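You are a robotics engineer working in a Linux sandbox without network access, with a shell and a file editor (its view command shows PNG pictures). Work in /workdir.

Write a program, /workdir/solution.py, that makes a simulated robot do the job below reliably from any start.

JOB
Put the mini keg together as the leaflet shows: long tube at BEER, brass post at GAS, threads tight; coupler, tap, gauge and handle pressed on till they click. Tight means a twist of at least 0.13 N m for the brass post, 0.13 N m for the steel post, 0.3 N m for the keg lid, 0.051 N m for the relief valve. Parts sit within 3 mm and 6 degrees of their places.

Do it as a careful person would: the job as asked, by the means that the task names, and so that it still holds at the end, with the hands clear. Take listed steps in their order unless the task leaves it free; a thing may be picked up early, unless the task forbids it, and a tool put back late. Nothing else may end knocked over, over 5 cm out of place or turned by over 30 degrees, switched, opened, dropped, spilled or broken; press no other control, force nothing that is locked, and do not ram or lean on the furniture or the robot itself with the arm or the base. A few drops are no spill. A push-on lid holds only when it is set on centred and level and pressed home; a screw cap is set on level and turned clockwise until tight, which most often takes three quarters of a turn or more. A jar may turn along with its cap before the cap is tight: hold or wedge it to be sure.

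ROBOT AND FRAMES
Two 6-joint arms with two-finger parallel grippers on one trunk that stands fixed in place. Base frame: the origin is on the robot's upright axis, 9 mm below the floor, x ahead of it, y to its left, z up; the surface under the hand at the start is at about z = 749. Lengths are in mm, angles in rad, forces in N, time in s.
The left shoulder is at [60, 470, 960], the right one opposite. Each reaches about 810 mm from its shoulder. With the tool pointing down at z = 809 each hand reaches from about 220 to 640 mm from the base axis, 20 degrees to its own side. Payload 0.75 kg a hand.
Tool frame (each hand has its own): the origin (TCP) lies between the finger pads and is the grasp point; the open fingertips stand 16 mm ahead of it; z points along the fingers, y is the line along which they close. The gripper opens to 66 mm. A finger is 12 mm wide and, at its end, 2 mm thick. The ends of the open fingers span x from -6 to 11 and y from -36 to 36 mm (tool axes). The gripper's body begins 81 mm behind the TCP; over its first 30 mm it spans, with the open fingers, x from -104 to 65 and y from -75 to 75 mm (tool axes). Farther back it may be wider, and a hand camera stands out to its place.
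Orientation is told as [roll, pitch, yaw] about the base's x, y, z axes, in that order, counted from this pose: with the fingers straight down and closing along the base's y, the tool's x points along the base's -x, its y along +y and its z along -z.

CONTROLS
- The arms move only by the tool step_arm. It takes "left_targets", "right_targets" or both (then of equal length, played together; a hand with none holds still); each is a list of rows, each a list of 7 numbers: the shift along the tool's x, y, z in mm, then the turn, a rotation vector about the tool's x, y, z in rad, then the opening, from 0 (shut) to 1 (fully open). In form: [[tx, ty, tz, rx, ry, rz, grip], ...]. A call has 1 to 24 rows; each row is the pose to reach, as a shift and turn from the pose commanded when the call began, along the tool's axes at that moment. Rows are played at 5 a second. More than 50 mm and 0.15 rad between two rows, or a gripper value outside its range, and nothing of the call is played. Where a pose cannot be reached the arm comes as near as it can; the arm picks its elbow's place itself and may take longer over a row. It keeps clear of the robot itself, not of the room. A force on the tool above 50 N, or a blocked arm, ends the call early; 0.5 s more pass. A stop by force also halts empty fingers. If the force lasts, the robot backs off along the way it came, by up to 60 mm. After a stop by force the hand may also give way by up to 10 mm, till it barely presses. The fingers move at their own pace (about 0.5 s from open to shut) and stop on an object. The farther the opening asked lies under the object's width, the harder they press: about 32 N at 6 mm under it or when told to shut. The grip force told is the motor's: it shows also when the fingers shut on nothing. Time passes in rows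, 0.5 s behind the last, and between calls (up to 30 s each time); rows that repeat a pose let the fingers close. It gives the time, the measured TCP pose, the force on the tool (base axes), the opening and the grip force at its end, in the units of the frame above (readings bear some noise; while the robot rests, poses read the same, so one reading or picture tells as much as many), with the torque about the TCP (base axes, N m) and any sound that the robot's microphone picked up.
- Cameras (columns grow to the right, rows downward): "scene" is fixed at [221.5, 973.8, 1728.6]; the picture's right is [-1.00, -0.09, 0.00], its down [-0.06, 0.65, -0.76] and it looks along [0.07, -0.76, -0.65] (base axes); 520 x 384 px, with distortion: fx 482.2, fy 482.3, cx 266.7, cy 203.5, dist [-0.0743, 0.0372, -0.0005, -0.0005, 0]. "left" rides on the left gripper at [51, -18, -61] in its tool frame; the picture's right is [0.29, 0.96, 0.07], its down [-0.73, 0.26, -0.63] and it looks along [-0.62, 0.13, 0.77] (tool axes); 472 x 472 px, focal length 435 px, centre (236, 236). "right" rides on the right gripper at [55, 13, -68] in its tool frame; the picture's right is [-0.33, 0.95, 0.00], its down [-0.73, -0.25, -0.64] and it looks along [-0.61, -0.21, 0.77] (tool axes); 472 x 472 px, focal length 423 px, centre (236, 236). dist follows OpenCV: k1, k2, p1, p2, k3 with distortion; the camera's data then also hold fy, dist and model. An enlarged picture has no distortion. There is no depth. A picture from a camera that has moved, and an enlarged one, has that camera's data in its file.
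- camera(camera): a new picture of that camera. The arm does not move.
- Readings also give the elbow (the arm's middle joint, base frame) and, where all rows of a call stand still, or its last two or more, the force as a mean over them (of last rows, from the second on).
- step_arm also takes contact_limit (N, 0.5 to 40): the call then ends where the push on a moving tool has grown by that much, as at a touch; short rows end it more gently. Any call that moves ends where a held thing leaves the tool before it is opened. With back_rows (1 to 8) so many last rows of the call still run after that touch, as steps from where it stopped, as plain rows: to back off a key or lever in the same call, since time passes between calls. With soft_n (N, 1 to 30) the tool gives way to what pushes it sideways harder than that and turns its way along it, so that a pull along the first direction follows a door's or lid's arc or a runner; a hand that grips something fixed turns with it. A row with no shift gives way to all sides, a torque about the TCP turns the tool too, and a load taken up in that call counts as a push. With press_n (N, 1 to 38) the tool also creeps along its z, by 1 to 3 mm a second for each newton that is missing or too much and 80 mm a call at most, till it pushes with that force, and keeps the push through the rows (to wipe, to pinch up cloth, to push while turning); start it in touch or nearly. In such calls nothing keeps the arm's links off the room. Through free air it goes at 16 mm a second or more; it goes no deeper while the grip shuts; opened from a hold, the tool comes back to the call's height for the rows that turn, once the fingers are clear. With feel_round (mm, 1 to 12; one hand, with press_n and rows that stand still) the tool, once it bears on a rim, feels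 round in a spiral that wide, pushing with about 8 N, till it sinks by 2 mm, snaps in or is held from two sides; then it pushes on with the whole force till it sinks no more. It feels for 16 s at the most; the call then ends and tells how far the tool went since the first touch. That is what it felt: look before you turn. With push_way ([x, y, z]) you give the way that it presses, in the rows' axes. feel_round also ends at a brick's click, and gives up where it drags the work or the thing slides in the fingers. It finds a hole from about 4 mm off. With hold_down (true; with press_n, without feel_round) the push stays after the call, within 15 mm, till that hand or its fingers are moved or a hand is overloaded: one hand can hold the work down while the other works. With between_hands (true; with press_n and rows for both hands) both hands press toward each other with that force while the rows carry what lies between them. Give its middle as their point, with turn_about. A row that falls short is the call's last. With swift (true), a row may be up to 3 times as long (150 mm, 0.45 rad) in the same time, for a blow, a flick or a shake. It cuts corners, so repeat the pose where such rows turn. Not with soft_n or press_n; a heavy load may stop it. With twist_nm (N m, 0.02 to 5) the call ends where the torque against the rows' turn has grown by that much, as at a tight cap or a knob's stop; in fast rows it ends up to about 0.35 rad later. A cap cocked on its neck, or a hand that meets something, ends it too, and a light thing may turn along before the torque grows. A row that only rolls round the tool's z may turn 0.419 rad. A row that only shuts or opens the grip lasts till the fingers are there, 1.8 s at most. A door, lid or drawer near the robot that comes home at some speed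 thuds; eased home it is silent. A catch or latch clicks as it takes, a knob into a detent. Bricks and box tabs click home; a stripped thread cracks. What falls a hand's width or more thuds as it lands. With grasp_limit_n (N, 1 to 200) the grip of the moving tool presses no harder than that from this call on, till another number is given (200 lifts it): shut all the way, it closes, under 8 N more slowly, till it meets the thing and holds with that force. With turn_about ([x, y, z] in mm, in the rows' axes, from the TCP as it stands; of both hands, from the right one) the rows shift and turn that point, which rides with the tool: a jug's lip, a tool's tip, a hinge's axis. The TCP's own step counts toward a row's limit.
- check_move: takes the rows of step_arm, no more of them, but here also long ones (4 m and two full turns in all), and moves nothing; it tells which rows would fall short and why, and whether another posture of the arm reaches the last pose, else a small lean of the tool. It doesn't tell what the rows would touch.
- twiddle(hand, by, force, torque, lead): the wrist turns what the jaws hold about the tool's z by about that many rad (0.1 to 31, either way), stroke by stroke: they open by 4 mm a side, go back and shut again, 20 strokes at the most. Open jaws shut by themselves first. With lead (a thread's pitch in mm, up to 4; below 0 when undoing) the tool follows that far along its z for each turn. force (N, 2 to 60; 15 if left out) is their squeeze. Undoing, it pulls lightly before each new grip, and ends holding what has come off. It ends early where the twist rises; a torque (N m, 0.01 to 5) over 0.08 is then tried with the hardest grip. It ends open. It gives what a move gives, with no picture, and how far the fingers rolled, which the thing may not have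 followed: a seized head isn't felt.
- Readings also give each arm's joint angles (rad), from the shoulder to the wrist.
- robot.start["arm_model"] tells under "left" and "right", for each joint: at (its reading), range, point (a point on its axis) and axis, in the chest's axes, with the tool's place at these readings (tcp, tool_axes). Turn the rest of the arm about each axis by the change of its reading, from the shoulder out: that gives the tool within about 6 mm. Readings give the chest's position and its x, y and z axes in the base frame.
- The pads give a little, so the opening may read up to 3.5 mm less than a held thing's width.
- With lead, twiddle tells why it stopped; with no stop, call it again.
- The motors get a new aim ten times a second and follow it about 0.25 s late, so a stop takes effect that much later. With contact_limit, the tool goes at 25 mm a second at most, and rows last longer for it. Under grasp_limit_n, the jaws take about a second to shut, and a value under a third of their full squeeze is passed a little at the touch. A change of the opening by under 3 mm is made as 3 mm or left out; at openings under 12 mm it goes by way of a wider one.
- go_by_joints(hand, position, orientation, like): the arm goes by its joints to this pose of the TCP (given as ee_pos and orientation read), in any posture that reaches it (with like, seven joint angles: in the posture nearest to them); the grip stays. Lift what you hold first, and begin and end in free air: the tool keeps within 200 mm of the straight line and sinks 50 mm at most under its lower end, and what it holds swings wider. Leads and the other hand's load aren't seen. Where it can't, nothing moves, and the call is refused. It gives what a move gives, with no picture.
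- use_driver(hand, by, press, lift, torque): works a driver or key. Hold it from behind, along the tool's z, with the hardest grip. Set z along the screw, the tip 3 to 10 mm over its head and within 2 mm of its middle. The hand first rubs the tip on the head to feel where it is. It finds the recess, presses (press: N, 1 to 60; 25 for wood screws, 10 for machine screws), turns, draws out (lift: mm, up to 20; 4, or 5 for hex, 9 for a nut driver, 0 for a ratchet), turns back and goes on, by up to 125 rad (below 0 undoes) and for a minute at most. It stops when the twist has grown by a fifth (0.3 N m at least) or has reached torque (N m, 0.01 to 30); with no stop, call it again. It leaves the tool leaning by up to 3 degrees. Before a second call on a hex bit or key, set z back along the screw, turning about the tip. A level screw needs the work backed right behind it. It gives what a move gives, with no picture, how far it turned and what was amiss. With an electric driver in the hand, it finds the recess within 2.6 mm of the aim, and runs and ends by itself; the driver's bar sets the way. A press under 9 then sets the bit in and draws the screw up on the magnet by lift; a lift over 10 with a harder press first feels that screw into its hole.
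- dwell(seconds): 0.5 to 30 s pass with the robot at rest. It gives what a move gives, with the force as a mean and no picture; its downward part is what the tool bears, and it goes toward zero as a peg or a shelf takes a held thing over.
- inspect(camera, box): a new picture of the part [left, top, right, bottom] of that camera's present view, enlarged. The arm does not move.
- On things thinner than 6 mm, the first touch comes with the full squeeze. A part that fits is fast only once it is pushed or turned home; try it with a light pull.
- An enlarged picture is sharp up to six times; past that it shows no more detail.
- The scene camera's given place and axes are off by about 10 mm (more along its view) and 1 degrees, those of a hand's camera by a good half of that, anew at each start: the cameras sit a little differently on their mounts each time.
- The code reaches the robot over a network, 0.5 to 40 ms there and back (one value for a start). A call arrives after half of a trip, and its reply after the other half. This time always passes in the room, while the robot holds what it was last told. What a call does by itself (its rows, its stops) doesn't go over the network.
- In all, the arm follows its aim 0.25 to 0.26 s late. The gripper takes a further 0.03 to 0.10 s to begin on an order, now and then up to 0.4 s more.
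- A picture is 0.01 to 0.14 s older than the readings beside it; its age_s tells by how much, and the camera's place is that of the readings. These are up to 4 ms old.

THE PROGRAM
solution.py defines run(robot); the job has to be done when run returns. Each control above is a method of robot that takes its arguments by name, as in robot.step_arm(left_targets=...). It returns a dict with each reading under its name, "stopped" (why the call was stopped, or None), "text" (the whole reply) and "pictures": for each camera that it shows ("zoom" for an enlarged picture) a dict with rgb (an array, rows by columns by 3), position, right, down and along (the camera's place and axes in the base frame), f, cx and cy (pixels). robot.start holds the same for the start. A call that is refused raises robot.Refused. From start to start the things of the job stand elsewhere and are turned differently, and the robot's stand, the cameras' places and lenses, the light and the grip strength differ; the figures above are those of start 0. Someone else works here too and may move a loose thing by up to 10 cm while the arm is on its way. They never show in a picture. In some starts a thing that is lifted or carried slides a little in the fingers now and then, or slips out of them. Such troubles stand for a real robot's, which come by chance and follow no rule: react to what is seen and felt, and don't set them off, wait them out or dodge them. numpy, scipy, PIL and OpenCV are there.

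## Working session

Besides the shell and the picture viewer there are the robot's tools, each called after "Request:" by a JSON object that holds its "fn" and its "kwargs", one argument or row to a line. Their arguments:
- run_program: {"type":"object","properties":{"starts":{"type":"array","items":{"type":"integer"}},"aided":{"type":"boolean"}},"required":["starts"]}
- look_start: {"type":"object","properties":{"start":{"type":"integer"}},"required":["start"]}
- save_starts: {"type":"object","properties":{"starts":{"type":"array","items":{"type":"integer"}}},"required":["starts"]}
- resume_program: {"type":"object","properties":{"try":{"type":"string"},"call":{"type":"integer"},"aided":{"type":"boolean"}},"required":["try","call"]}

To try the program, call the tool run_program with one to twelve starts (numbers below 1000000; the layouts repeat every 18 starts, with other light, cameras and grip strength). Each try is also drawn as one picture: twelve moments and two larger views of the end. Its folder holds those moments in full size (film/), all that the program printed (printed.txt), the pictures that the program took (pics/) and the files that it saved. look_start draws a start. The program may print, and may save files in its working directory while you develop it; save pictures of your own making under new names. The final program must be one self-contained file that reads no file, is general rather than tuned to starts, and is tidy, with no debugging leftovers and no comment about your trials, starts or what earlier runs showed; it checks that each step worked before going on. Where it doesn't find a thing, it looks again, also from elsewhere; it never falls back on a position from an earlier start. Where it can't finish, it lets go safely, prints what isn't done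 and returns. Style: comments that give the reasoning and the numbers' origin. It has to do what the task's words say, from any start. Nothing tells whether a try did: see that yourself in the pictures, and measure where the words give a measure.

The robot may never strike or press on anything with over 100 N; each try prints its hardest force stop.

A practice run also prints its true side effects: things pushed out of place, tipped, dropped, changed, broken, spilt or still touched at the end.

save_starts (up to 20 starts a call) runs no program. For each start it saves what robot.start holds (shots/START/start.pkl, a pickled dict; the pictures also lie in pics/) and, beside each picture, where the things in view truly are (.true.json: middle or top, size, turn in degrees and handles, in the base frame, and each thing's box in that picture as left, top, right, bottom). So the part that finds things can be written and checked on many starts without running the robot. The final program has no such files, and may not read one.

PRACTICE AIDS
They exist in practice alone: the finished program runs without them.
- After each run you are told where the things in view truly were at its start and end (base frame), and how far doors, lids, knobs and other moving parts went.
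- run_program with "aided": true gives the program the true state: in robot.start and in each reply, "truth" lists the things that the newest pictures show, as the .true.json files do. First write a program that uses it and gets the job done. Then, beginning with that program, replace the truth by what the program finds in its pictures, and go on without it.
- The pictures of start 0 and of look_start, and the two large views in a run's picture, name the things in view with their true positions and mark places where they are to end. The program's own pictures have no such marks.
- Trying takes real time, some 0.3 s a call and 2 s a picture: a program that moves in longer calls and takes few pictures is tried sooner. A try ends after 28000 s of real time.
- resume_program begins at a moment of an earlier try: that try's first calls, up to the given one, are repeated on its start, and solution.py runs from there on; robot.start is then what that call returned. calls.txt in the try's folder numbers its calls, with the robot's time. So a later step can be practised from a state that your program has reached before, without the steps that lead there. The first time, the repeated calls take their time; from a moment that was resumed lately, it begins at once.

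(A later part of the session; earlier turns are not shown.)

Request:
{"fn": "run_program", "kwargs": {
  "starts": [126,127,128,129,130,131,132,133,134,135,136,137]
}}

```text
start 126: the program ran to its end; ended at 2125 s after 1461 calls; force stops 0; side effects: none; picture: runs/067_start126/film.png
truly, at the start (base frame, mm): mini keg middle [440.0, -117.0, 830.0], turned -115.0 degrees; short gas tube middle [617.0, 46.0, 772.0], turned -85.0 degrees; poppet middle [507.0, 101.0, 785.0], turned 74.0 degrees; long dip tube middle [471.0, 200.0, 825.0], turned -150.0 degrees; poppet middle [525.0, 52.0, 785.0], turned 25.0 degrees; lid seal middle [447.0, -370.0, 769.0], turned -98.0 degrees; brass post middle [279.0, 132.0, 760.0], turned -163.0 degrees; gas coupler middle [519.0, -444.0, 761.0], turned 103.0 degrees; steel post middle [264.0, 30.0, 760.0], turned 171.0 degrees; beer tap middle [270.0, -130.0, 759.0], turned 132.0 degrees; keg lid middle [285.0, 212.0, 761.0], turned 82.0 degrees; relief valve middle [449.0, 285.0, 758.0], turned -124.0 degrees; pressure gauge middle [558.0, -329.0, 758.0], turned 26.0 degrees; tap handle middle [383.0, -333.0, 759.0], turned 155.0 degrees; drying board middle [438.0, -436.0, 759.0], turned -98.0 degrees; tube rack middle [499.0, 123.0, 764.0], turned -70.0 degrees
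truly, at the end (base frame, mm): mini keg middle [292.0, -140.0, 830.0], turned -163.0 degrees; short gas tube middle [352.0, -122.0, 884.0], turned -44.0 degrees; poppet middle [352.0, -122.0, 913.0], turned 31.0 degrees; long dip tube middle [232.0, -157.0, 834.0], turned -89.0 degrees; poppet middle [231.0, -157.0, 913.0], turned -12.0 degrees; lid seal middle [291.0, -139.0, 895.0], turned -93.0 degrees; brass post middle [352.0, -121.0, 911.0], turned -175.0 degrees; gas coupler middle [350.0, -115.0, 936.0], turned -163.0 degrees; steel post middle [232.0, -158.0, 911.0], turned -100.0 degrees; beer tap middle [227.0, -142.0, 936.0], turned -163.0 degrees; keg lid middle [292.0, -140.0, 910.0], turned -80.0 degrees; relief valve middle [292.0, -140.0, 927.0], turned -7.0 degrees; pressure gauge middle [352.0, -121.0, 979.0], turned -166.0 degrees; tap handle middle [232.0, -158.0, 984.0], turned -51.0 degrees; drying board middle [438.0, -436.0, 759.0], turned -98.0 degrees
The keg is put together.

start 127: the program ran to its end; ended at 2223 s after 1429 calls; force stops 0; side effects: none; picture: runs/067_start127/film.png
truly, at the start (base frame, mm): mini keg middle [402.0, -98.0, 826.0], turned -84.0 degrees; short gas tube middle [643.0, 76.0, 764.0], turned 89.0 degrees; poppet middle [585.0, 1.0, 778.0], turned -24.0 degrees; long dip tube middle [574.0, 113.0, 821.0], turned 50.0 degrees; lid seal middle [477.0, -346.0, 761.0], turned -91.0 degrees; brass post middle [378.0, 120.0, 751.0], turned 166.0 degrees; gas coupler middle [391.0, -595.0, 753.0], turned -70.0 degrees; steel post middle [285.0, 48.0, 751.0], turned -103.0 degrees; beer tap middle [265.0, -339.0, 750.0], turned 38.0 degrees; keg lid middle [420.0, 279.0, 753.0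], turned 59.0 degrees; relief valve middle [406.0, 55.0, 750.0], turned 114.0 degrees; pressure gauge middle [549.0, -478.0, 749.0], turned -138.0 degrees; tap handle middle [265.0, -436.0, 750.0], turned 125.0 degrees; drying board middle [476.0, -418.0, 750.0], turned -91.0 degrees; tube rack middle [583.0, 26.0, 755.0], turned -84.0 degrees; mini keg leaflet middle [725.0, -459.0, 878.0], turned -84.0 degrees
truly, at the end (base frame, mm): mini keg middle [316.0, -129.0, 826.0], turned -160.0 degrees; short gas tube middle [379.0, -106.0, 884.0], turned 149.0 degrees; poppet middle [251.0, -151.0, 916.0], turned 37.0 degrees; long dip tube middle [252.0, -151.0, 831.0], turned -18.0 degrees; lid seal middle [316.0, -129.0, 897.0], turned -71.0 degrees; brass post middle [380.0, -106.0, 914.0], turned -107.0 degrees; gas coupler middle [378.0, -99.0, 941.0], turned -161.0 degrees; steel post middle [252.0, -151.0, 914.0], turned -46.0 degrees; beer tap middle [246.0, -135.0, 941.0], turned -161.0 degrees; keg lid middle [316.0, -129.0, 912.0], turned 166.0 degrees; relief valve middle [316.0, -129.0, 931.0], turned 174.0 degrees; pressure gauge middle [380.0, -106.0, 987.0], turned -162.0 degrees; tap handle middle [252.0, -151.0, 992.0], turned -79.0 degrees; drying board middle [476.0, -418.0, 750.0], turned -91.0 degrees
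The keg is put together.

start 128: the program ran to its end; ended at 2317 s after 1584 calls; force stops 0; side effects: none; picture: runs/067_start128/film.png
truly, at the start (base frame, mm): mini keg middle [411.0, -19.0, 812.0], turned -140.0 degrees; short gas tube middle [456.0, 328.0, 758.0], turned -140.0 degrees; poppet middle [445.0, 277.0, 768.0], turned 98.0 degrees; long dip tube middle [467.0, 380.0, 807.0], turned 155.0 degrees; poppet middle [434.0, 225.0, 768.0], turned 94.0 degrees; lid seal middle [506.0, -168.0, 751.0], turned -94.0 degrees; brass post middle [352.0, 130.0, 742.0], turned -147.0 degrees; gas coupler middle [253.0, -197.0, 744.0], turned 154.0 degrees; steel post middle [297.0, 156.0, 742.0], turned -178.0 degrees; beer tap middle [296.0, -330.0, 742.0], turned -24.0 degrees; relief valve middle [521.0, -306.0, 750.0], turned -67.0 degrees; pressure gauge middle [270.0, 281.0, 740.0], turned -55.0 degrees; tap handle middle [490.0, -417.0, 741.0], turned -20.0 degrees; tube rack middle [450.0, 300.0, 746.0], turned -102.0 degrees; drying board middle [501.0, -235.0, 741.0], turned -94.0 degrees
truly, at the end (base frame, mm): mini keg middle [294.0, -35.0, 812.0], turned -117.0 degrees; short gas tube middle [322.0, 21.0, 866.0], turned 102.0 degrees; poppet middle [323.0, 21.0, 896.0], turned -20.0 degrees; long dip tube middle [265.0, -91.0, 817.0], turned -141.0 degrees; poppet middle [266.0, -91.0, 896.0], turned -172.0 degrees; lid seal middle [294.0, -35.0, 878.0], turned -61.0 degrees; brass post middle [322.0, 21.0, 894.0], turned 163.0 degrees; gas coupler middle [316.0, 24.0, 919.0], turned -117.0 degrees; steel post middle [265.0, -91.0, 894.0], turned -106.0 degrees; beer tap middle [251.0, -84.0, 919.0],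 turned -118.0 degrees; keg lid middle [294.0, -35.0, 892.0], turned -144.0 degrees; relief valve middle [294.0, -35.0, 910.0], turned 2.0 degrees; pressure gauge middle [322.0, 21.0, 962.0], turned -116.0 degrees; tap handle middle [265.0, -91.0, 967.0], turned -35.0 degrees; tube rack middle [448.0, 300.0, 746.0], turned -102.0 degrees; drying board middle [501.0, -235.0, 741.0], turned -94.0 degrees
The keg is put together.

start 129: the program ran to its end; ended at 2304 s after 1562 calls; force stops 0; side effects: none; picture: runs/067_start129/film.png
truly, at the start (base frame, mm): mini keg middle [530.0, 7.0, 839.0], turned 52.0 degrees; short gas tube middle [607.0, 233.0, 774.0], turned -171.0 degrees; poppet middle [523.0, 223.0, 789.0], turned -32.0 degrees; long dip tube middle [530.0, 340.0, 833.0], turned 154.0 degrees; poppet middle [520.0, 164.0, 789.0], turned -31.0 degrees; lid seal middle [497.0, -219.0, 771.0], turned -77.0 degrees; brass post middle [322.0, 40.0, 760.0], turned -82.0 degrees; gas coupler middle [644.0, -375.0, 762.0], turned -92.0 degrees; beer tap middle [320.0, -139.0, 760.0], turned -30.0 degrees; keg lid middle [539.0, 455.0, 762.0], turned 109.0 degrees; relief valve middle [394.0, 242.0, 759.0], turned -60.0 degrees; pressure gauge middle [384.0, -234.0, 758.0], turned -19.0 degrees; tap handle middle [453.0, -370.0, 760.0], turned -120.0 degrees; tube rack middle [525.0, 250.0, 765.0], turned -93.0 degrees; drying board middle [514.0, -292.0, 759.0], turned -77.0 degrees
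truly, at the end (base frame, mm): mini keg middle [339.0, 13.0, 839.0], turned 68.0 degrees; short gas tube middle [312.0, -53.0, 899.0], turned -82.0 degrees; poppet middle [365.0, 78.0, 932.0], turned -41.0 degrees; long dip tube middle [365.0, 78.0, 844.0], turned 118.0 degrees; poppet middle [312.0, -53.0, 932.0], turned -53.0 degrees; lid seal middle [339.0, 12.0, 912.0], turned -38.0 degrees; brass post middle [313.0, -53.0, 930.0], turned 8.0 degrees; gas coupler middle [320.0, -55.0, 958.0], turned 71.0 degrees; steel post middle [365.0, 78.0, 930.0], turned 97.0 degrees; beer tap middle [382.0, 72.0, 958.0], turned 68.0 degrees; keg lid middle [339.0, 13.0, 928.0], turned 168.0 degrees; relief valve middle [339.0, 13.0, 948.0], turned -156.0 degrees; pressure gauge middle [313.0, -53.0, 1006.0], turned 68.0 degrees; tap handle middle [365.0, 78.0, 1011.0], turned 121.0 degrees; drying board middle [514.0, -292.0, 759.0], turned -77.0 degrees; tube rack middle [523.0, 250.0, 765.0], turned -94.0 degrees
The keg is put together.

start 130: the program ran to its end; ended at 2203 s after 1525 calls; force stops 0; side effects: none; picture: runs/067_start130/film.png
truly, at the start (base frame, mm): mini keg middle [507.0, 42.0, 814.0], turned -4.0 degrees; short gas tube middle [546.0, 306.0, 754.0], turned -67.0 degrees; poppet middle [493.0, 278.0, 768.0], turned -135.0 degrees; long dip tube middle [463.0, 382.0, 809.0], turned -6.0 degrees; poppet middle [508.0, 226.0, 768.0], turned 69.0 degrees; lid seal middle [487.0, -159.0, 751.0], turned -88.0 degrees; brass post middle [400.0, 331.0, 742.0], turned 146.0 degrees; gas coupler middle [459.0, -402.0, 744.0], turned -2.0 degrees; steel post middle [326.0, 141.0, 742.0], turned -68.0 degrees; beer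 tap middle [581.0, -227.0, 741.0], turned 82.0 degrees; keg lid middle [289.0, 404.0, 744.0], turned 165.0 degrees; relief valve middle [437.0, 480.0, 741.0], turned 175.0 degrees; pressure gauge middle [565.0, -409.0, 740.0], turned -141.0 degrees; tap handle middle [412.0, -267.0, 741.0], turned -58.0 degrees; drying board middle [489.0, -228.0, 741.0], turned -88.0 degrees; tube rack middle [486.0, 302.0, 746.0], turned -74.0 degrees
truly, at the end (base frame, mm): mini keg middle [286.0, -61.0, 814.0], turned -5.0 degrees; short gas tube middle [222.0, -55.0, 869.0], turned -112.0 degrees; poppet middle [351.0, -67.0, 900.0], turned 70.0 degrees; poppet middle [222.0, -56.0, 900.0], turned 20.0 degrees; lid seal middle [286.0, -61.0, 881.0], turned -150.0 degrees; brass post middle [222.0, -55.0, 898.0], turned -68.0 degrees; gas coupler middle [221.0, -62.0, 923.0], turned -3.0 degrees; steel post middle [351.0, -67.0, 898.0], turned -157.0 degrees; beer tap middle [349.0, -83.0, 923.0], turned -5.0 degrees; keg lid middle [286.0, -61.0, 896.0], turned 128.0 degrees; relief valve middle [286.0, -61.0, 914.0], turned -23.0 degrees; pressure gauge middle [222.0, -55.0, 968.0], turned -5.0 degrees; tap handle middle [351.0, -67.0, 972.0], turned -104.0 degrees; tube rack middle [485.0, 302.0, 746.0], turned -75.0 degrees; drying board middle [489.0, -228.0, 741.0], turned -88.0 degrees
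The keg is put together.

start 131: the program ran to its end; ended at 2153 s after 1572 calls; force stops 0; side effects: none; picture: runs/067_start131/film.png
truly, at the start (base frame, mm): mini keg middle [319.0, 143.0, 825.0], turned -105.0 degrees; short gas tube middle [305.0, 414.0, 761.0], turned 95.0 degrees; poppet middle [590.0, 302.0, 776.0], turned -106.0 degrees; long dip tube middle [630.0, 409.0, 819.0], turned 53.0 degrees; poppet middle [570.0, 248.0, 776.0], turned -50.0 degrees; lid seal middle [413.0, -66.0, 758.0], turned -99.0 degrees; brass post middle [459.0, 320.0, 748.0], turned -123.0 degrees; gas coupler middle [258.0, -29.0, 750.0], turned -165.0 degrees; steel post middle [457.0, 424.0, 748.0], turned 66.0 degrees; beer tap middle [338.0, -323.0, 748.0], turned -23.0 degrees; keg lid middle [283.0, 521.0, 750.0], turned 162.0 degrees; relief valve middle [256.0, 336.0, 747.0], turned -4.0 degrees; pressure gauge middle [338.0, -110.0, 746.0], turned 74.0 degrees; tap handle middle [485.0, -156.0, 748.0], turned -169.0 degrees; drying board middle [401.0, -139.0, 747.0], turned -99.0 degrees; mini keg leaflet middle [647.0, -214.0, 867.0], turned -93.0 degrees
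truly, at the end (base frame, mm): mini keg middle [313.0, 145.0, 825.0], turned -34.0 degrees; short gas tube middle [256.0, 184.0, 884.0], turned 121.0 degrees; poppet middle [255.0, 184.0, 916.0], turned -80.0 degrees; long dip tube middle [370.0, 106.0, 830.0], turned 0.0 degrees; poppet middle [369.0, 106.0, 916.0], turned -98.0 degrees; lid seal middle [313.0, 145.0, 896.0], turned -32.0 degrees; brass post middle [256.0, 184.0, 914.0], turned 52.0 degrees; gas coupler middle [252.0, 178.0, 941.0], turned -33.0 degrees; steel post middle [370.0, 106.0, 914.0], turned 51.0 degrees; beer tap middle [360.0, 92.0, 941.0], turned -35.0 degrees; keg lid middle [313.0, 145.0, 912.0], turned 19.0 degrees; relief valve middle [313.0, 145.0, 932.0], turned 154.0 degrees; pressure gauge middle [256.0, 184.0, 988.0], turned -34.0 degrees; tap handle middle [370.0, 106.0, 993.0], turned -56.0 degrees
The keg is put together.

start 132: the program ran to its end; ended at 2123 s after 1507 calls; force stops 0; side effects: none; picture: runs/067_start132/film.png
truly, at the start (base frame, mm): mini keg middle [397.0, -79.0, 828.0], turned -3.0 degrees; short gas tube middle [527.0, 195.0, 766.0], turned 8.0 degrees; poppet middle [565.0, 129.0, 781.0], turned 128.0 degrees; long dip tube middle [571.0, 241.0, 823.0], turned -124.0 degrees; poppet middle [562.0, 73.0, 781.0], turned -177.0 degrees; lid seal middle [537.0, -373.0, 763.0], turned -93.0 degrees; brass post middle [310.0, 89.0, 753.0], turned 19.0 degrees; gas coupler middle [415.0, -288.0, 755.0], turned -106.0 degrees; steel post middle [636.0, -108.0, 753.0], turned 70.0 degrees; beer tap middle [315.0, -262.0, 753.0], turned 151.0 degrees; keg lid middle [345.0, 283.0, 755.0], turned 112.0 degrees; relief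 valve middle [353.0, 178.0, 752.0], turned 122.0 degrees; pressure gauge middle [526.0, -262.0, 751.0], turned -111.0 degrees; tap handle middle [399.0, -417.0, 753.0], turned 176.0 degrees; drying board middle [533.0, -444.0, 752.0], turned -93.0 degrees; tube rack middle [566.0, 155.0, 758.0], turned -93.0 degrees
truly, at the end (base frame, mm): mini keg middle [302.0, -82.0, 828.0], turned -3.0 degrees; short gas tube middle [235.0, -78.0, 886.0], turned -13.0 degrees; poppet middle [370.0, -85.0, 918.0], turned 20.0 degrees; long dip tube middle [370.0, -85.0, 833.0], turned -157.0 degrees; poppet middle [235.0, -78.0, 918.0], turned 69.0 degrees; lid seal middle [302.0, -83.0, 898.0], turned -7.0 degrees; brass post middle [235.0, -79.0, 916.0], turned -3.0 degrees; gas coupler middle [234.0, -86.0, 942.0], turned -2.0 degrees; steel post middle [369.0, -86.0, 916.0], turned 161.0 degrees; beer tap middle [369.0, -103.0, 942.0], turned -3.0 degrees; keg lid middle [302.0, -82.0, 914.0], turned 27.0 degrees; relief valve middle [302.0, -82.0, 933.0], turned -149.0 degrees; pressure gauge middle [235.0, -79.0, 988.0], turned -3.0 degrees; tap handle middle [369.0, -86.0, 993.0], turned -40.0 degrees; drying board middle [533.0, -444.0, 752.0], turned -93.0 degrees
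The keg is put together.

start 133: the program ran to its end; ended at 2027 s after 1458 calls; force stops 0; side effects: none; picture: runs/067_start133/film.png
truly, at the start (base frame, mm): mini keg middle [319.0, 37.0, 825.0], turned -175.0 degrees; short gas tube middle [326.0, 323.0, 760.0], turned 88.0 degrees; poppet middle [557.0, 260.0, 775.0], turned 30.0 degrees; long dip tube middle [535.0, 376.0, 819.0], turned -54.0 degrees; poppet middle [568.0, 203.0, 775.0], turned -33.0 degrees; lid seal middle [486.0, -172.0, 757.0], turned -75.0 degrees; brass post middle [372.0, 235.0, 753.0], turned -105.0 degrees; gas coupler middle [567.0, 59.0, 749.0], turned 172.0 degrees; steel post middle [432.0, 257.0, 747.0], turned -74.0 degrees; beer tap middle [318.0, -356.0, 746.0], turned 78.0 degrees; keg lid middle [316.0, 408.0, 748.0], turned -104.0 degrees; relief valve middle [324.0, 239.0, 745.0], turned -104.0 degrees; pressure gauge middle [415.0, -196.0, 745.0], turned -71.0 degrees; tap handle middle [412.0, -131.0, 746.0], turned 151.0 degrees; drying board middle [505.0, -244.0, 746.0], turned -75.0 degrees; mini keg leaflet middle [714.0, -179.0, 859.0], turned -89.0 degrees
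truly, at the end (base frame, mm): mini keg middle [319.0, 45.0, 825.0], turned 180.0 degrees; short gas tube middle [389.0, 45.0, 885.0], turned 150.0 degrees; poppet middle [248.0, 44.0, 918.0], turned -16.0 degrees; long dip tube middle [248.0, 44.0, 830.0], turned -95.0 degrees; poppet middle [389.0, 44.0, 918.0], turned -63.0 degrees; lid seal middle [319.0, 45.0, 898.0], turned -119.0 degrees; brass post middle [389.0, 44.0, 916.0], turned 114.0 degrees; gas coupler middle [389.0, 52.0, 944.0], turned -180.0 degrees; steel post middle [248.0, 45.0, 916.0], turned -155.0 degrees; beer tap middle [248.0, 63.0, 944.0], turned -180.0 degrees; keg lid middle [319.0, 45.0, 914.0], turned 156.0 degrees; relief valve middle [319.0, 45.0, 934.0], turned -4.0 degrees; pressure gauge middle [389.0, 44.0, 992.0], turned 180.0 degrees; tap handle middle [248.0, 45.0, 997.0], turned -128.0 degrees; tube rack middle [550.0, 287.0, 751.0], turned -79.0 degrees; drying board middle [505.0, -244.0, 746.0], turned -75.0 degrees
The keg is put together.

start 134: the program ran to its end; ended at 2217 s after 1488 calls; force stops 0; side effects: none; picture: runs/067_start134/film.png
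truly, at the start (base frame, mm): mini keg middle [425.0, -139.0, 815.0], turned 12.0 degrees; short gas tube middle [660.0, 63.0, 756.0], turned -74.0 degrees; poppet middle [480.0, 141.0, 770.0], turned -61.0 degrees; long dip tube middle [562.0, 210.0, 810.0], turned -108.0 degrees; poppet middle [439.0, 107.0, 770.0], turned -113.0 degrees; lid seal middle [411.0, -343.0, 753.0], turned -105.0 degrees; brass post middle [297.0, -19.0, 744.0], turned 100.0 degrees; gas coupler middle [488.0, -357.0, 746.0], turned -113.0 degrees; steel post middle [389.0, 76.0, 744.0], turned -150.0 degrees; beer tap middle [463.0, -498.0, 743.0], turned -23.0 degrees; keg lid middle [410.0, 275.0, 745.0], turned -97.0 degrees; relief valve middle [292.0, 93.0, 743.0], turned 34.0 degrees; pressure gauge middle [246.0, -586.0, 742.0], turned 53.0 degrees; tap handle middle [409.0, -556.0, 743.0], turned -43.0 degrees; tube rack middle [499.0, 157.0, 748.0], turned -140.0 degrees; drying board middle [393.0, -408.0, 743.0], turned -105.0 degrees
truly, at the end (base frame, mm): mini keg middle [278.0, -94.0, 815.0], turned 10.0 degrees; short gas tube middle [215.0, -106.0, 870.0], turned -79.0 degrees; poppet middle [341.0, -83.0, 900.0], turned -64.0 degrees; poppet middle [215.0, -106.0, 900.0], turned -118.0 degrees; gas coupler middle [217.0, -112.0, 923.0], turned 11.0 degrees; steel post middle [341.0, -82.0, 898.0], turned -172.0 degrees; beer tap middle [344.0, -98.0, 923.0], turned 11.0 degrees; keg lid middle [278.0, -94.0, 896.0], turned -13.0 degrees; relief valve middle [278.0, -94.0, 914.0], turned -149.0 degrees; pressure gauge middle [215.0, -105.0, 966.0], turned 11.0 degrees; tap handle middle [341.0, -82.0, 971.0], turned -49.0 degrees; drying board middle [393.0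, -408.0, 743.0], turned -105.0 degrees; mini keg leaflet middle [654.0, -538.0, 874.0], turned -100.0 degrees
The keg is put together.

start 135: the program ran to its end; ended at 2340 s after 1637 calls; force stops 0; side effects: none; picture: runs/067_start135/film.png
truly, at the start (base frame, mm): mini keg middle [515.0, -3.0, 830.0], turned -101.0 degrees; short gas tube middle [732.0, 255.0, 769.0], turned 118.0 degrees; poppet middle [516.0, 197.0, 783.0], turned -76.0 degrees; long dip tube middle [538.0, 305.0, 825.0], turned -126.0 degrees; poppet middle [505.0, 144.0, 783.0], turned 30.0 degrees; lid seal middle [522.0, -235.0, 766.0], turned -75.0 degrees; brass post middle [427.0, 120.0, 757.0], turned -178.0 degrees; gas coupler middle [359.0, 112.0, 759.0], turned -18.0 degrees; steel post middle [379.0, 181.0, 757.0], turned -120.0 degrees; beer tap middle [385.0, -250.0, 756.0], turned 19.0 degrees; keg lid middle [411.0, 425.0, 759.0], turned 110.0 degrees; relief valve middle [294.0, 35.0, 756.0], turned -143.0 degrees; pressure gauge middle [290.0, -73.0, 755.0], turned -125.0 degrees; tap handle middle [368.0, -330.0, 756.0], turned -97.0 degrees; tube rack middle [521.0, 222.0, 761.0], turned -102.0 degrees; drying board middle [541.0, -303.0, 756.0], turned -75.0 degrees
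truly, at the end (base frame, mm): mini keg middle [325.0, -13.0, 830.0], turned -101.0 degrees; short gas tube middle [337.0, 51.0, 886.0], turned 40.0 degrees; poppet middle [313.0, -78.0, 917.0], turned -68.0 degrees; long dip tube middle [313.0, -78.0, 835.0], turned -32.0 degrees; poppet middle [337.0, 51.0, 917.0], turned 4.0 degrees; lid seal middle [325.0, -14.0, 898.0], turned -92.0 degrees; brass post middle [338.0, 51.0, 915.0], turned -145.0 degrees; gas coupler middle [331.0, 53.0, 941.0], turned -100.0 degrees; steel post middle [313.0, -78.0, 915.0], turned -70.0 degrees; beer tap middle [296.0, -74.0, 941.0], turned -102.0 degrees; keg lid middle [325.0, -13.0, 913.0], turned -58.0 degrees; relief valve middle [325.0, -13.0, 932.0], turned -75.0 degrees; pressure gauge middle [338.0, 51.0, 986.0], turned -101.0 degrees; tap handle middle [313.0, -78.0, 991.0], turned -38.0 degrees; drying board middle [541.0, -303.0, 756.0], turned -75.0 degrees; tube rack middle [518.0, 222.0, 761.0], turned -102.0 degrees
The keg is put together.

start 136: the program ran to its end; ended at 2872 s after 2111 calls; force stops 0; side effects: none; picture: runs/067_start136/film.png
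truly, at the start (base frame, mm): mini keg middle [551.0, 38.0, 819.0], turned -84.0 degrees; short gas tube middle [654.0, 258.0, 756.0], turned 96.0 degrees; poppet middle [475.0, 321.0, 771.0], turned -2.0 degrees; long dip tube middle [434.0, 428.0, 814.0], turned 130.0 degrees; poppet middle [495.0, 268.0, 771.0], turned 150.0 degrees; lid seal middle [561.0, -157.0, 753.0], turned -79.0 degrees; brass post middle [294.0, 98.0, 744.0], turned 99.0 degrees; gas coupler middle [343.0, -303.0, 745.0], turned 148.0 degrees; steel post middle [409.0, 164.0, 744.0], turned 109.0 degrees; beer tap middle [492.0, -304.0, 743.0], turned -75.0 degrees; keg lid middle [331.0, 321.0, 745.0], turned 20.0 degrees; relief valve middle [355.0, 242.0, 742.0], turned 115.0 degrees; pressure gauge middle [355.0, -193.0, 741.0], turned 164.0 degrees; tap handle middle [398.0, -85.0, 743.0], turned -59.0 degrees; tube rack middle [465.0, 345.0, 748.0], turned -69.0 degrees; drying board middle [576.0, -229.0, 742.0], turned -79.0 degrees
truly, at the end (base frame, mm): mini keg middle [480.0, 47.0, 819.0], turned -89.0 degrees; short gas tube middle [654.0, 258.0, 756.0], turned 96.0 degrees; poppet middle [475.0, 321.0, 771.0], turned -2.0 degrees; long dip tube middle [434.0, 428.0, 814.0], turned 130.0 degrees; poppet middle [495.0, 268.0, 771.0], turned 150.0 degrees; lid seal middle [561.0, -157.0, 753.0], turned -79.0 degrees; brass post middle [304.0, 500.0, 749.0], turned 14.0 degrees; gas coupler middle [343.0, -303.0, 745.0], turned 148.0 degrees; steel post middle [409.0, 164.0, 744.0], turned 109.0 degrees; beer tap middle [492.0, -304.0, 743.0], turned -75.0 degrees; keg lid middle [331.0, 321.0, 745.0], turned 20.0 degrees; relief valve middle [355.0, 242.0, 742.0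], turned 115.0 degrees; pressure gauge middle [355.0, -193.0, 741.0], turned 164.0 degrees; tap handle middle [423.0, -425.0, 743.0], turned 80.0 degrees; tube rack middle [465.0, 345.0, 748.0], turned -69.0 degrees
Gave up: the keg does not come within reach. Not done: long tube, short tube, poppet, poppet, brass post, steel post, seal, lid, valve, coupler, tap, gauge, handle.

start 137: the program ran to its end; ended at 2179 s after 1530 calls; force stops 0; side effects: none; picture: runs/067_start137/film.png
truly, at the start (base frame, mm): mini keg middle [480.0, -27.0, 813.0], turned -145.0 degrees; short gas tube middle [420.0, 235.0, 754.0], turned -51.0 degrees; poppet middle [648.0, 229.0, 767.0], turned -158.0 degrees; long dip tube middle [674.0, 333.0, 808.0], turned -27.0 degrees; poppet middle [635.0, 176.0, 767.0], turned 71.0 degrees; lid seal middle [569.0, -192.0, 751.0], turned -93.0 degrees; brass post middle [424.0, 183.0, 742.0], turned 9.0 degrees; gas coupler middle [433.0, -195.0, 743.0], turned -6.0 degrees; steel post middle [530.0, 343.0, 747.0], turned 139.0 degrees; beer tap middle [329.0, -250.0, 741.0], turned -31.0 degrees; keg lid middle [545.0, 205.0, 743.0], turned -72.0 degrees; relief valve middle [520.0, 453.0, 740.0], turned 55.0 degrees; pressure gauge middle [484.0, -280.0, 740.0], turned -101.0 degrees; tap handle middle [381.0, -338.0, 741.0], turned -144.0 degrees; drying board middle [565.0, -260.0, 741.0], turned -93.0 degrees; tube rack middle [654.0, 252.0, 745.0], turned -104.0 degrees
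truly, at the end (base frame, mm): mini keg middle [373.0, -33.0, 813.0], turned -93.0 degrees; short gas tube middle [377.0, 31.0, 868.0], turned -19.0 degrees; poppet middle [369.0, -97.0, 898.0], turned -135.0 degrees; long dip tube middle [370.0, -97.0, 818.0], turned 14.0 degrees; poppet middle [376.0, 31.0, 898.0], turned 8.0 degrees; brass post middle [377.0, 32.0, 896.0], turned -173.0 degrees; gas coupler middle [370.0, 32.0, 921.0], turned -94.0 degrees; steel post middle [370.0, -97.0, 896.0], turned 157.0 degrees; beer tap middle [353.0, -96.0, 921.0], turned -94.0 degrees; keg lid middle [373.0, -33.0, 894.0], turned -46.0 degrees; relief valve middle [373.0, -33.0, 913.0], turned 46.0 degrees; pressure gauge middle [377.0, 32.0, 965.0], turned -91.0 degrees; tap handle middle [370.0, -97.0, 970.0], turned -86.0 degrees
The keg is put together.
```

```bash
cd /workdir; cmp solution.py old/final_v3.py && echo same; wc -l solution.py; ls runs | tail -15
```

```text
same
2756 solution.py
066_start123
066_start124
066_start125
067_start126
067_start127
067_start128
067_start129
067_start130
067_start131
067_start132
067_start133
067_start134
067_start135
067_start136
067_start137
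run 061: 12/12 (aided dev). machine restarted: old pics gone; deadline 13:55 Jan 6
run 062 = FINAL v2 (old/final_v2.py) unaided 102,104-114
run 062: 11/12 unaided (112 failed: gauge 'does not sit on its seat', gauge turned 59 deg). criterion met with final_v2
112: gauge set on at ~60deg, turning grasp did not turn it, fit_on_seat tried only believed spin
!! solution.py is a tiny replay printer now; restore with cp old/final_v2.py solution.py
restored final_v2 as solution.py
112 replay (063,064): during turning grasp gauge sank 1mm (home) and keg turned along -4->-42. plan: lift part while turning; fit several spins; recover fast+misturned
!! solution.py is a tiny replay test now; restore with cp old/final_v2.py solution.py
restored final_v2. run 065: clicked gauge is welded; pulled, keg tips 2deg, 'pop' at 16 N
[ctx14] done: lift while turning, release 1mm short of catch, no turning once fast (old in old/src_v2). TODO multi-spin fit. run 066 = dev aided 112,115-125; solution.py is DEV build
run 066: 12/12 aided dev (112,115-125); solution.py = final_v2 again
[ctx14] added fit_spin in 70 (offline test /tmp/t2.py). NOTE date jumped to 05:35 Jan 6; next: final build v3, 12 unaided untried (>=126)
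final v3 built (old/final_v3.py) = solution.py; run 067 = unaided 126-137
```

```bash
cd /workdir; ls runs/067_start136 | head; ls runs/067_start136/pics | wc -l; cat runs/067_start136/printed.txt; head -c 3000 runs/067_start136/calls.txt
```

```text
calls.txt
film
film.png
pics
printed.txt
solution.py
578
Gave up: the keg does not come within reach. Not done: long tube, short tube, poppet, poppet, brass post, steel post, seal, lid, valve, coupler, tap, gauge, handle.
1 0.0 s camera
2 0.1 s camera
3 2.4 s step_arm
4 3.7 s step_arm
5 3.7 s inspect
6 3.7 s inspect
7 4.8 s step_arm
8 4.8 s inspect
9 4.9 s inspect
10 7.4 s step_arm
11 8.7 s step_arm
12 8.7 s inspect
13 8.8 s inspect
14 9.9 s step_arm
15 9.9 s inspect
16 9.9 s inspect
17 13.4 s step_arm
18 13.4 s inspect
19 16.1 s step_arm
20 16.1 s inspect
21 20.3 s step_arm
22 20.3 s inspect
23 23.9 s step_arm
24 23.9 s inspect
25 28.9 s step_arm
26 28.9 s inspect
27 32.4 s step_arm
28 32.4 s inspect
29 35.7 s step_arm
30 35.7 s inspect
31 38.4 s step_arm
32 38.4 s inspect
33 42.4 s step_arm
34 43.7 s go_by_joints
35 46.0 s step_arm
36 46.0 s inspect
37 49.0 s step_arm
38 49.0 s inspect
39 54.8 s step_arm
40 58.5 s step_arm
41 58.5 s inspect
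42 64.2 s step_arm
43 67.7 s step_arm
44 67.7 s inspect
45 70.3 s step_arm
46 70.3 s inspect
47 73.7 s step_arm
48 75.0 s go_by_joints
49 79.0 s step_arm
50 82.2 s step_arm
51 82.2 s inspect
52 85.5 s step_arm
53 85.5 s inspect
54 88.0 s step_arm
55 88.0 s inspect
56 94.2 s step_arm
57 95.3 s step_arm
58 95.3 s inspect
59 99.3 s step_arm
60 99.3 s inspect
61 102.6 s step_arm
62 104.0 s go_by_joints
63 105.7 s step_arm
64 105.7 s inspect
65 108.1 s step_arm
66 108.1 s inspect
67 111.3 s step_arm
68 111.3 s inspect
69 117.2 s step_arm
70 121.1 s step_arm
71 121.1 s inspect
72 124.9 s step_arm
73 126.3 s go_by_joints
74 129.6 s step_arm
75 129.6 s inspect
76 133.1 s step_arm
77 134.5 s go_by_joints
78 137.2 s step_arm
79 137.2 s inspect
80 140.5 s step_arm
81 140.5 s inspect
82 143.5 s step_arm
83 143.5 s inspect
84 147.5 s step_arm
85 148.9 s go_by_joints
86 152.0 s step_arm
87 154.6 s step_arm
88 154.6 s inspect
89 156.8 s step_arm
90 156.8 s inspect
91 158.8 s step_arm
92 158.8 s inspect
93 161.6 s step_arm
94 161.6 s inspect
95 164.2 s step_arm
96 164.2 s inspect
97 166.2 s step_arm
98 166.2 s inspect
99 170.7 s step_arm
100 173.9 s step_arm
101 173.9 s inspect
102 175.9 s step_arm
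103 175.9 s inspect
104 178.3 s step_arm
105 178.3 s inspect
106 180.4 s step_arm
107 180.4 s inspect
108 183.2 s step_arm
109 183.2 s inspect
110 185.2 s step_arm
111 185.2 s inspect
112 189.9 s step_arm
113 195.6 s step_arm
114 195.6 s inspect
115 199.8 s step_arm
116 199.8 s inspect
117 204.5 s step_arm
118 204.5 s inspect
119 208.7 s step_arm
120 208.7 s inspect
121 216.8 s step_arm
122 216.8 s inspect
123 221.4 s step_arm
124 221.5 s inspect
125 226.2 s step_arm
126 226.2 s inspect
127 230.7 s step_arm
128 230.7 s inspect
129 238.6 s step_arm
130 240.6 s step_arm
131 240.6 s inspect
132 244.4 s step_arm
133 244.4 s inspect
134 252.3 s step_arm
135 252.3 s inspect
136 257.1 s step_arm
137 257.1 s inspect
138 262.9 s step_arm
139 263.0 s inspect
140 267.8 s step_arm
141 267.8 s inspect
142 276.6 s step_arm
143 280.0 s step_arm
144 280.1 s inspect
145 285.1 s step_arm
146 285.1 s inspect
147 296.3 s step_arm
148 297.2 s step_arm
149 299.8 s step_arm
150 299.8 s inspect
151 305.2 s step_arm
152 307.3 s step_arm
153 307.4 s inspect
154 315.9 s ste
```

```bash
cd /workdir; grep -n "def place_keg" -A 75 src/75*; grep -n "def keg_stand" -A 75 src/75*
```

```text
60:def place_keg(room):
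61-    """Slide the keg to a good place, by its neck, unless it stands nearly as well."""
62-    keg, stuck, searched = room.keg, [], False
63-    for _ in range(14):
64-        target, in_way, cost = keg_stand(room, stuck)
65-        settled = room.fitted and not any(part.cramped for part in room.loose)  # then a move risks more than it gains
66-        if stand_costs(room, keg.T) < cost + (10 if settled else 1.0):
67-            return
68-        if any(part not in room.things for part in room.loose) and not searched:  # it might lie in the way
69-            survey(room)
70-            searched = True
71-            continue
72-        if in_way:
73-            try:
74-                set_aside(room, in_way[0], lambda spots: off_track(spots, keg.place, target[:3, 3]) - KEG_RADIUS * room.scale)
75-            except Unreachable:
76-                stuck.append(in_way[0])
77-            continue
78-        height, width = (14, 55.6) if any(part.name == "lid" for part in room.fitted) else (11, 45.4)
79-        pinches = [(pinch_pose(height * room.scale, *turns), width * room.scale)
80-                   for turns in itertools.product(SPINS, np.radians(np.arange(0, 61, 10)), (0, np.pi))]
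81-        room.move_keg(drag(room, keg, pinches, target))
82-        find_keg(room)
83-    raise Trouble("the keg does not come within reach")
34:def keg_stand(room, stuck):
35-    """The best pose for the keg, and the loose parts that are in its way there. The stuck ones can't be moved."""
36-    keg, radius = room.keg, KEG_RADIUS * room.scale
37-    places = np.array(list(itertools.product(np.arange(290, 500, 10), np.arange(-250, 251, 10), keg.place[2:])))
38-    places = places[on_grid(distance_to(~room.top), places) > radius - 5]
39-    poses = np.array([at(*place) for place in places])[:, None] @ turns_about_z(SPINS) @ pose(keg.T[:3, :3])
40-    costs = stand_costs(room, poses) + norm(places - keg.place)[:, None] / 150 + 0.5 * np.abs(wrap(SPINS))
41-    if any(part.name == "lid" for part in room.fitted):  # it is then held by the lid, which a turn to the left would undo
42-        costs[:, wrap(SPINS) > 0.01] = np.inf
43-    blocking = {}
44-    for thing in room.things:
45-        if on_table(room, thing):
46-            corners = thing.shape[0].corners[:4] if thing in room.holders else None
47-            outline = thing.balls[:, :3] if corners is None else np.vstack(np.linspace(corners, np.roll(corners, 1, 0), 12))
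48-            points = apply(thing.T, outline)
49-            # A hand needs 50 mm beside the keg; what is already near its start may stay so while it moves off.
50-            passed = off_track(points, keg.place, places).min(1) < min(radius + 15, norm((points - keg.place)[:, :2]).min() - 1)
51-            blocking[thing] = passed | (cdist(places[:, :2], points[:, :2]).min(1) < radius + (50 if corners is None else 25))
52-            costs[blocking[thing]] += 100 if thing in stuck or thing in room.holders else 1.2
53-    best = np.unravel_index(costs.argmin(), costs.shape)
54-    log("stand", poses[best][:3, 3], wrap(SPINS[best[1]]), costs[best], stand_costs(room, keg.T), [thing.name for thing, blocks in blocking.items() if blocks[best[0]]])
55-    if costs[best] > 100:
56-        raise Trouble("there is no room for the keg within reach")
57-    return poses[best], [thing for thing, blocks in blocking.items() if blocks[best[0]]], costs[best]
58-
59-
60-def place_keg(room):
61-    """Slide the keg to a good place, by its neck, unless it stands nearly as well."""
62-    keg, stuck, searched = room.keg, [], False
63-    for _ in range(14):
64-        target, in_way, cost = keg_stand(room, stuck)
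65-        settled = room.fitted and not any(part.cramped for part in room.loose)  # then a move risks more than it gains
66-        if stand_costs(room, keg.T) < cost + (10 if settled else 1.0):
67-            return
68-        if any(part not in room.things for part in room.loose) and not searched:  # it might lie in the way
69-            survey(room)
70-            searched = True
71-            continue
72-        if in_way:
73-            try:
74-                set_aside(room, in_way[0], lambda spots: off_track(spots, keg.place, target[:3, 3]) - KEG_RADIUS * room.scale)
75-            except Unreachable:
76-                stuck.append(in_way[0])
77-            continue
78-        height, width = (14, 55.6) if any(part.name == "lid" for part in room.fitted) else (11, 45.4)
79-        pinches = [(pinch_pose(height * room.scale, *turns), width * room.scale)
80-                   for turns in itertools.product(SPINS, np.radians(np.arange(0, 61, 10)), (0, np.pi))]
81-        room.move_keg(drag(room, keg, pinches, target))
82-        find_keg(room)
83-    raise Trouble("the keg does not come within reach")
```

View /workdir/runs/067_start136/film.png

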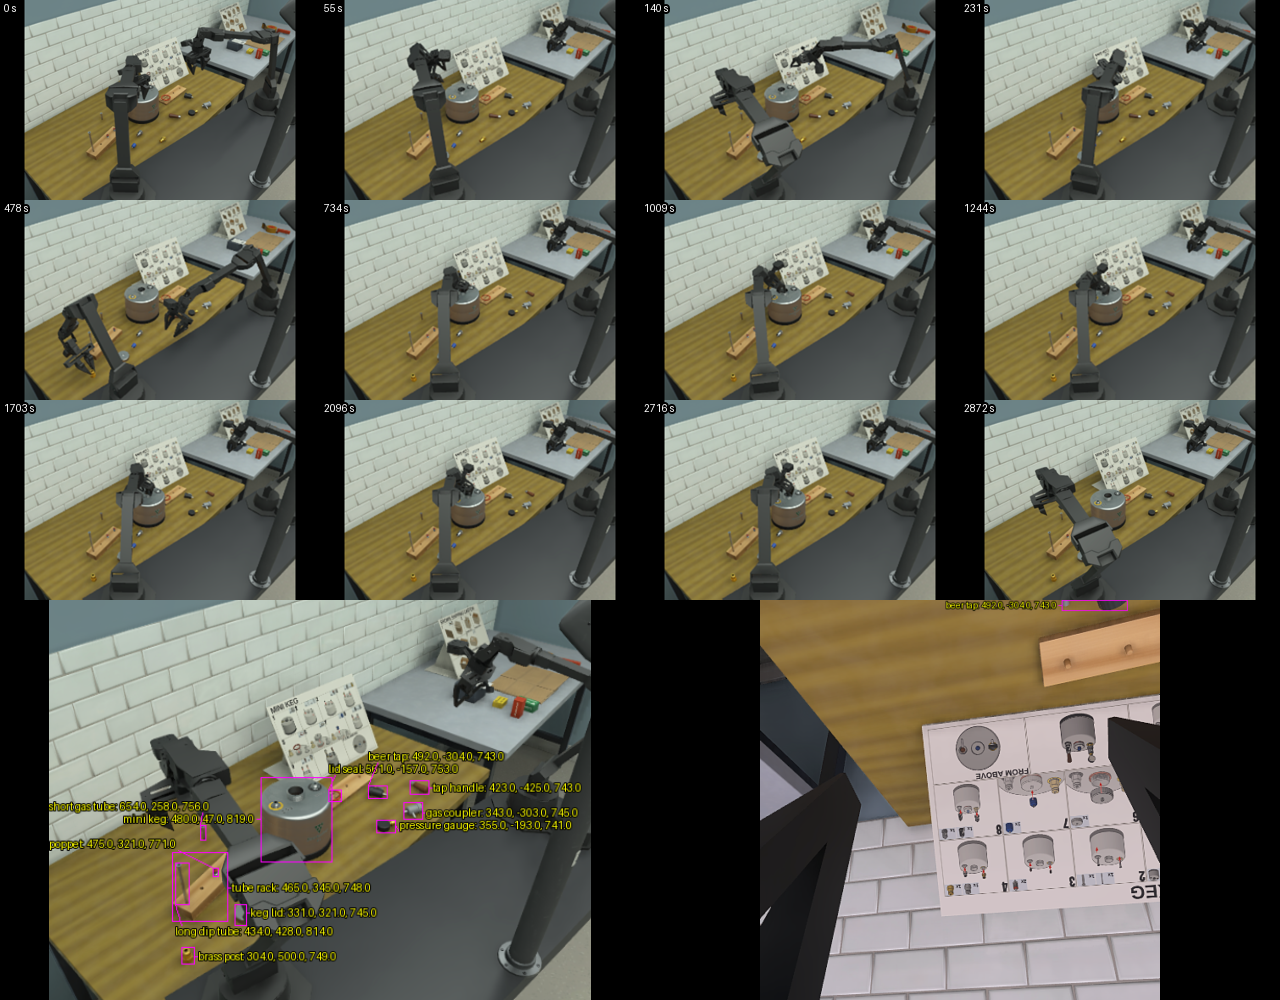

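```bash
cd /workdir; grep -n "^def drag" -B2 -A 95 src/65*; sed -n 1,33p src/75*
```

```text
204-
205-
206:def drag(room, thing, pinches, target):
207-    """Slide and turn an upright thing toward the target, as far as one grasp allows."""
208-    way = difference(target, thing.T)
209-    count = int(max(norm(way[:3]) / 15, abs(way[5]) / 0.2)) + 1
210-    stations = [nudged(thing.T, way * share) for share in np.arange(1, count + 1) / count]
211-    grasps, widths = map(np.array, zip(*pinches))
212-    options, heavy = [], thing is room.keg
213-    riders = room.fitted if heavy else []
214-    for arm in room.arms:
215-        costs, postures = reach_costs(arm, thing.T @ grasps, opening_for(widths), 0, [] if heavy else [thing], 30)
216-        costs += room.whims(len(costs)) + 2 + 2 * grasps[:, 2, 2]  # from above, a turn is the wrist's alone
217-        for index in np.flatnonzero(np.isfinite(costs)):
218-            path = np.vstack([postures[index], arm.chain.solutions(stations @ grasps[index])[:, int(postures[index, 4] < 0)]])
219-            fine = (leeway(path[1:]) > 0.1) & (np.abs(path[1:, 4]) > 0.4) & (np.abs(np.diff(path, axis=0)).max(1) < 0.6)
220-            steps = np.minimum.accumulate(fine).sum()
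221-            # Pulled across the line of the pads, the keg swings about that line and tips instead of sliding.
222-            across = norm(np.cross(arm.chain.tool(path[:steps + 1])[:, :3, 1], unit(way[:3]))).max() * heavy
223-            options.append((costs[index] + 6 * (1 - steps / count) + 12 * across ** 4, steps, arm, index, path))
224-    for _, steps, arm, index, path in sorted(options, key=lambda option: option[0]):
225-        if steps and arm.clearance(path[:steps + 1], [thing, *riders, other_arm(arm)], opening_for(widths[index])).min() > 2:
226-            break
227-    else:
228-        raise Trouble(f"no grasp moves the {thing.name}")
229-    log("drag", thing.name, arm.side, way, steps, count, "tilt", np.arccos(-grasps[index][2, 2]))
230-    approach(arm, thing.T @ grasps[index], path[0], opening_for(widths[index]), 30)
231-    if not heavy:
232-        look_again(room, arm, thing, grasps[index])
233-    elif not refit_keg(room, [arm.look()], 3):
234-        raise Trouble("the keg is no longer where it was")
235-    close_in(arm, thing.T @ grasps[index])
236-    squeeze(arm, widths[index], thing.name, SOFT_TOUCH, 200 if heavy else 12)
237-    start, lean, rise = arm.tool, np.zeros(2), 0.0
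238-    for station in stations[:steps]:
239-        # The keg is heavier than the payload, so it stays on the table. A pull upward eases it along, and the
240-        # wrist leans against its tipping. A part is raised off its catch, or it might click half way round.
241-        tool = station @ inv(thing.T) @ start
242-        arm.haul(nudged(tool, np.r_[0, 0, rise + 8, -lean, 0]) if heavy else shifted(tool, 2.5 * EZ))
243-        log("   haul", difference(arm.tool, tool), arm.force)
244-        miss = difference(arm.tool, tool)
245-        lean, rise = np.clip(lean + miss[3:5], -0.08, 0.08), np.clip(miss[2], 0, 5)
246-        if miss[2] > 10:  # it is tipping all the same: set it back on its foot
247-            arm.haul(shifted(arm.tool, -miss[2] * (EZ + unit(way[:3]) * KEG_HEIGHT / KEG_RADIUS)))
248-            break
249-    if not heavy:
250-        arm.haul(shifted(tool, EZ))
251-        log("   back", difference(arm.tool, tool), arm.force)
252-    arm.relax()
253-    moved = arm.tool @ inv(start) @ thing.T
254-    let_go(arm, 30)
255-    return pose(rz(heading(moved[:3, 0])), np.r_[moved[:2, 3], thing.place[2]])
# ---------------------------------------------------------------------------
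# Bringing the keg within reach. A hand that points straight down, as it must
# for screwing, gets 550 mm from its shoulder at the height of the keg's top.
# ---------------------------------------------------------------------------
UPRIGHT_REACH = 550.0


def on_table(room, thing):
    return thing in room.holders or thing in room.things and thing in room.loose and not thing.perched and (
        thing.centre[2] < room.keg.place[2] - 40)


def stand_costs(room, poses):
    """How awkward the keg is to work on in each of the poses; infinite where it can't be."""
    seats = carried(np.c_[np.outer([0, -PORT, PORT], EX) * room.scale, np.zeros(3)], poses)[..., None, :2]
    away = norm(seats - [arm.shoulder[:2] for arm in room.arms])
    near, far = away.min(-1), away.max((-1, -2))  # the nearer arm screws, but either may bring the part
    costs = ((np.maximum(near - [500, 480, 480], 0) / 50) ** 2).sum(-1) + (np.maximum(far - 590, 0) / 60) ** 2
    # Screwing makes it creep by up to 20 mm, and it must not come to lean on the robot's platform.
    costs += (np.maximum(STAND + KEG_RADIUS * room.scale + 20 - poses[..., 0, 3], 0) / 7) ** 3
    for part in room.loose:
        if part.cramped and on_table(room, part):
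            costs += (np.maximum(KEG_RADIUS * room.scale + 130 - norm(poses[..., :2, 3] - part.centre[:2]), 0) / 20) ** 2
    return np.where((near.max(-1) < UPRIGHT_REACH) & (far < 780), costs, np.inf)


def off_track(points, start, ends):
    """How far each of the points is from the straight tracks between a start and each of the ends, seen from above."""
    ways, points = (ends - start)[..., None, :2], (points - start)[:, :2]
    shares = np.clip((points * ways).sum(-1) / np.maximum((ways ** 2).sum(-1), 1e-9), 0, 1)
    return norm(points - shares[..., None] * ways)
```

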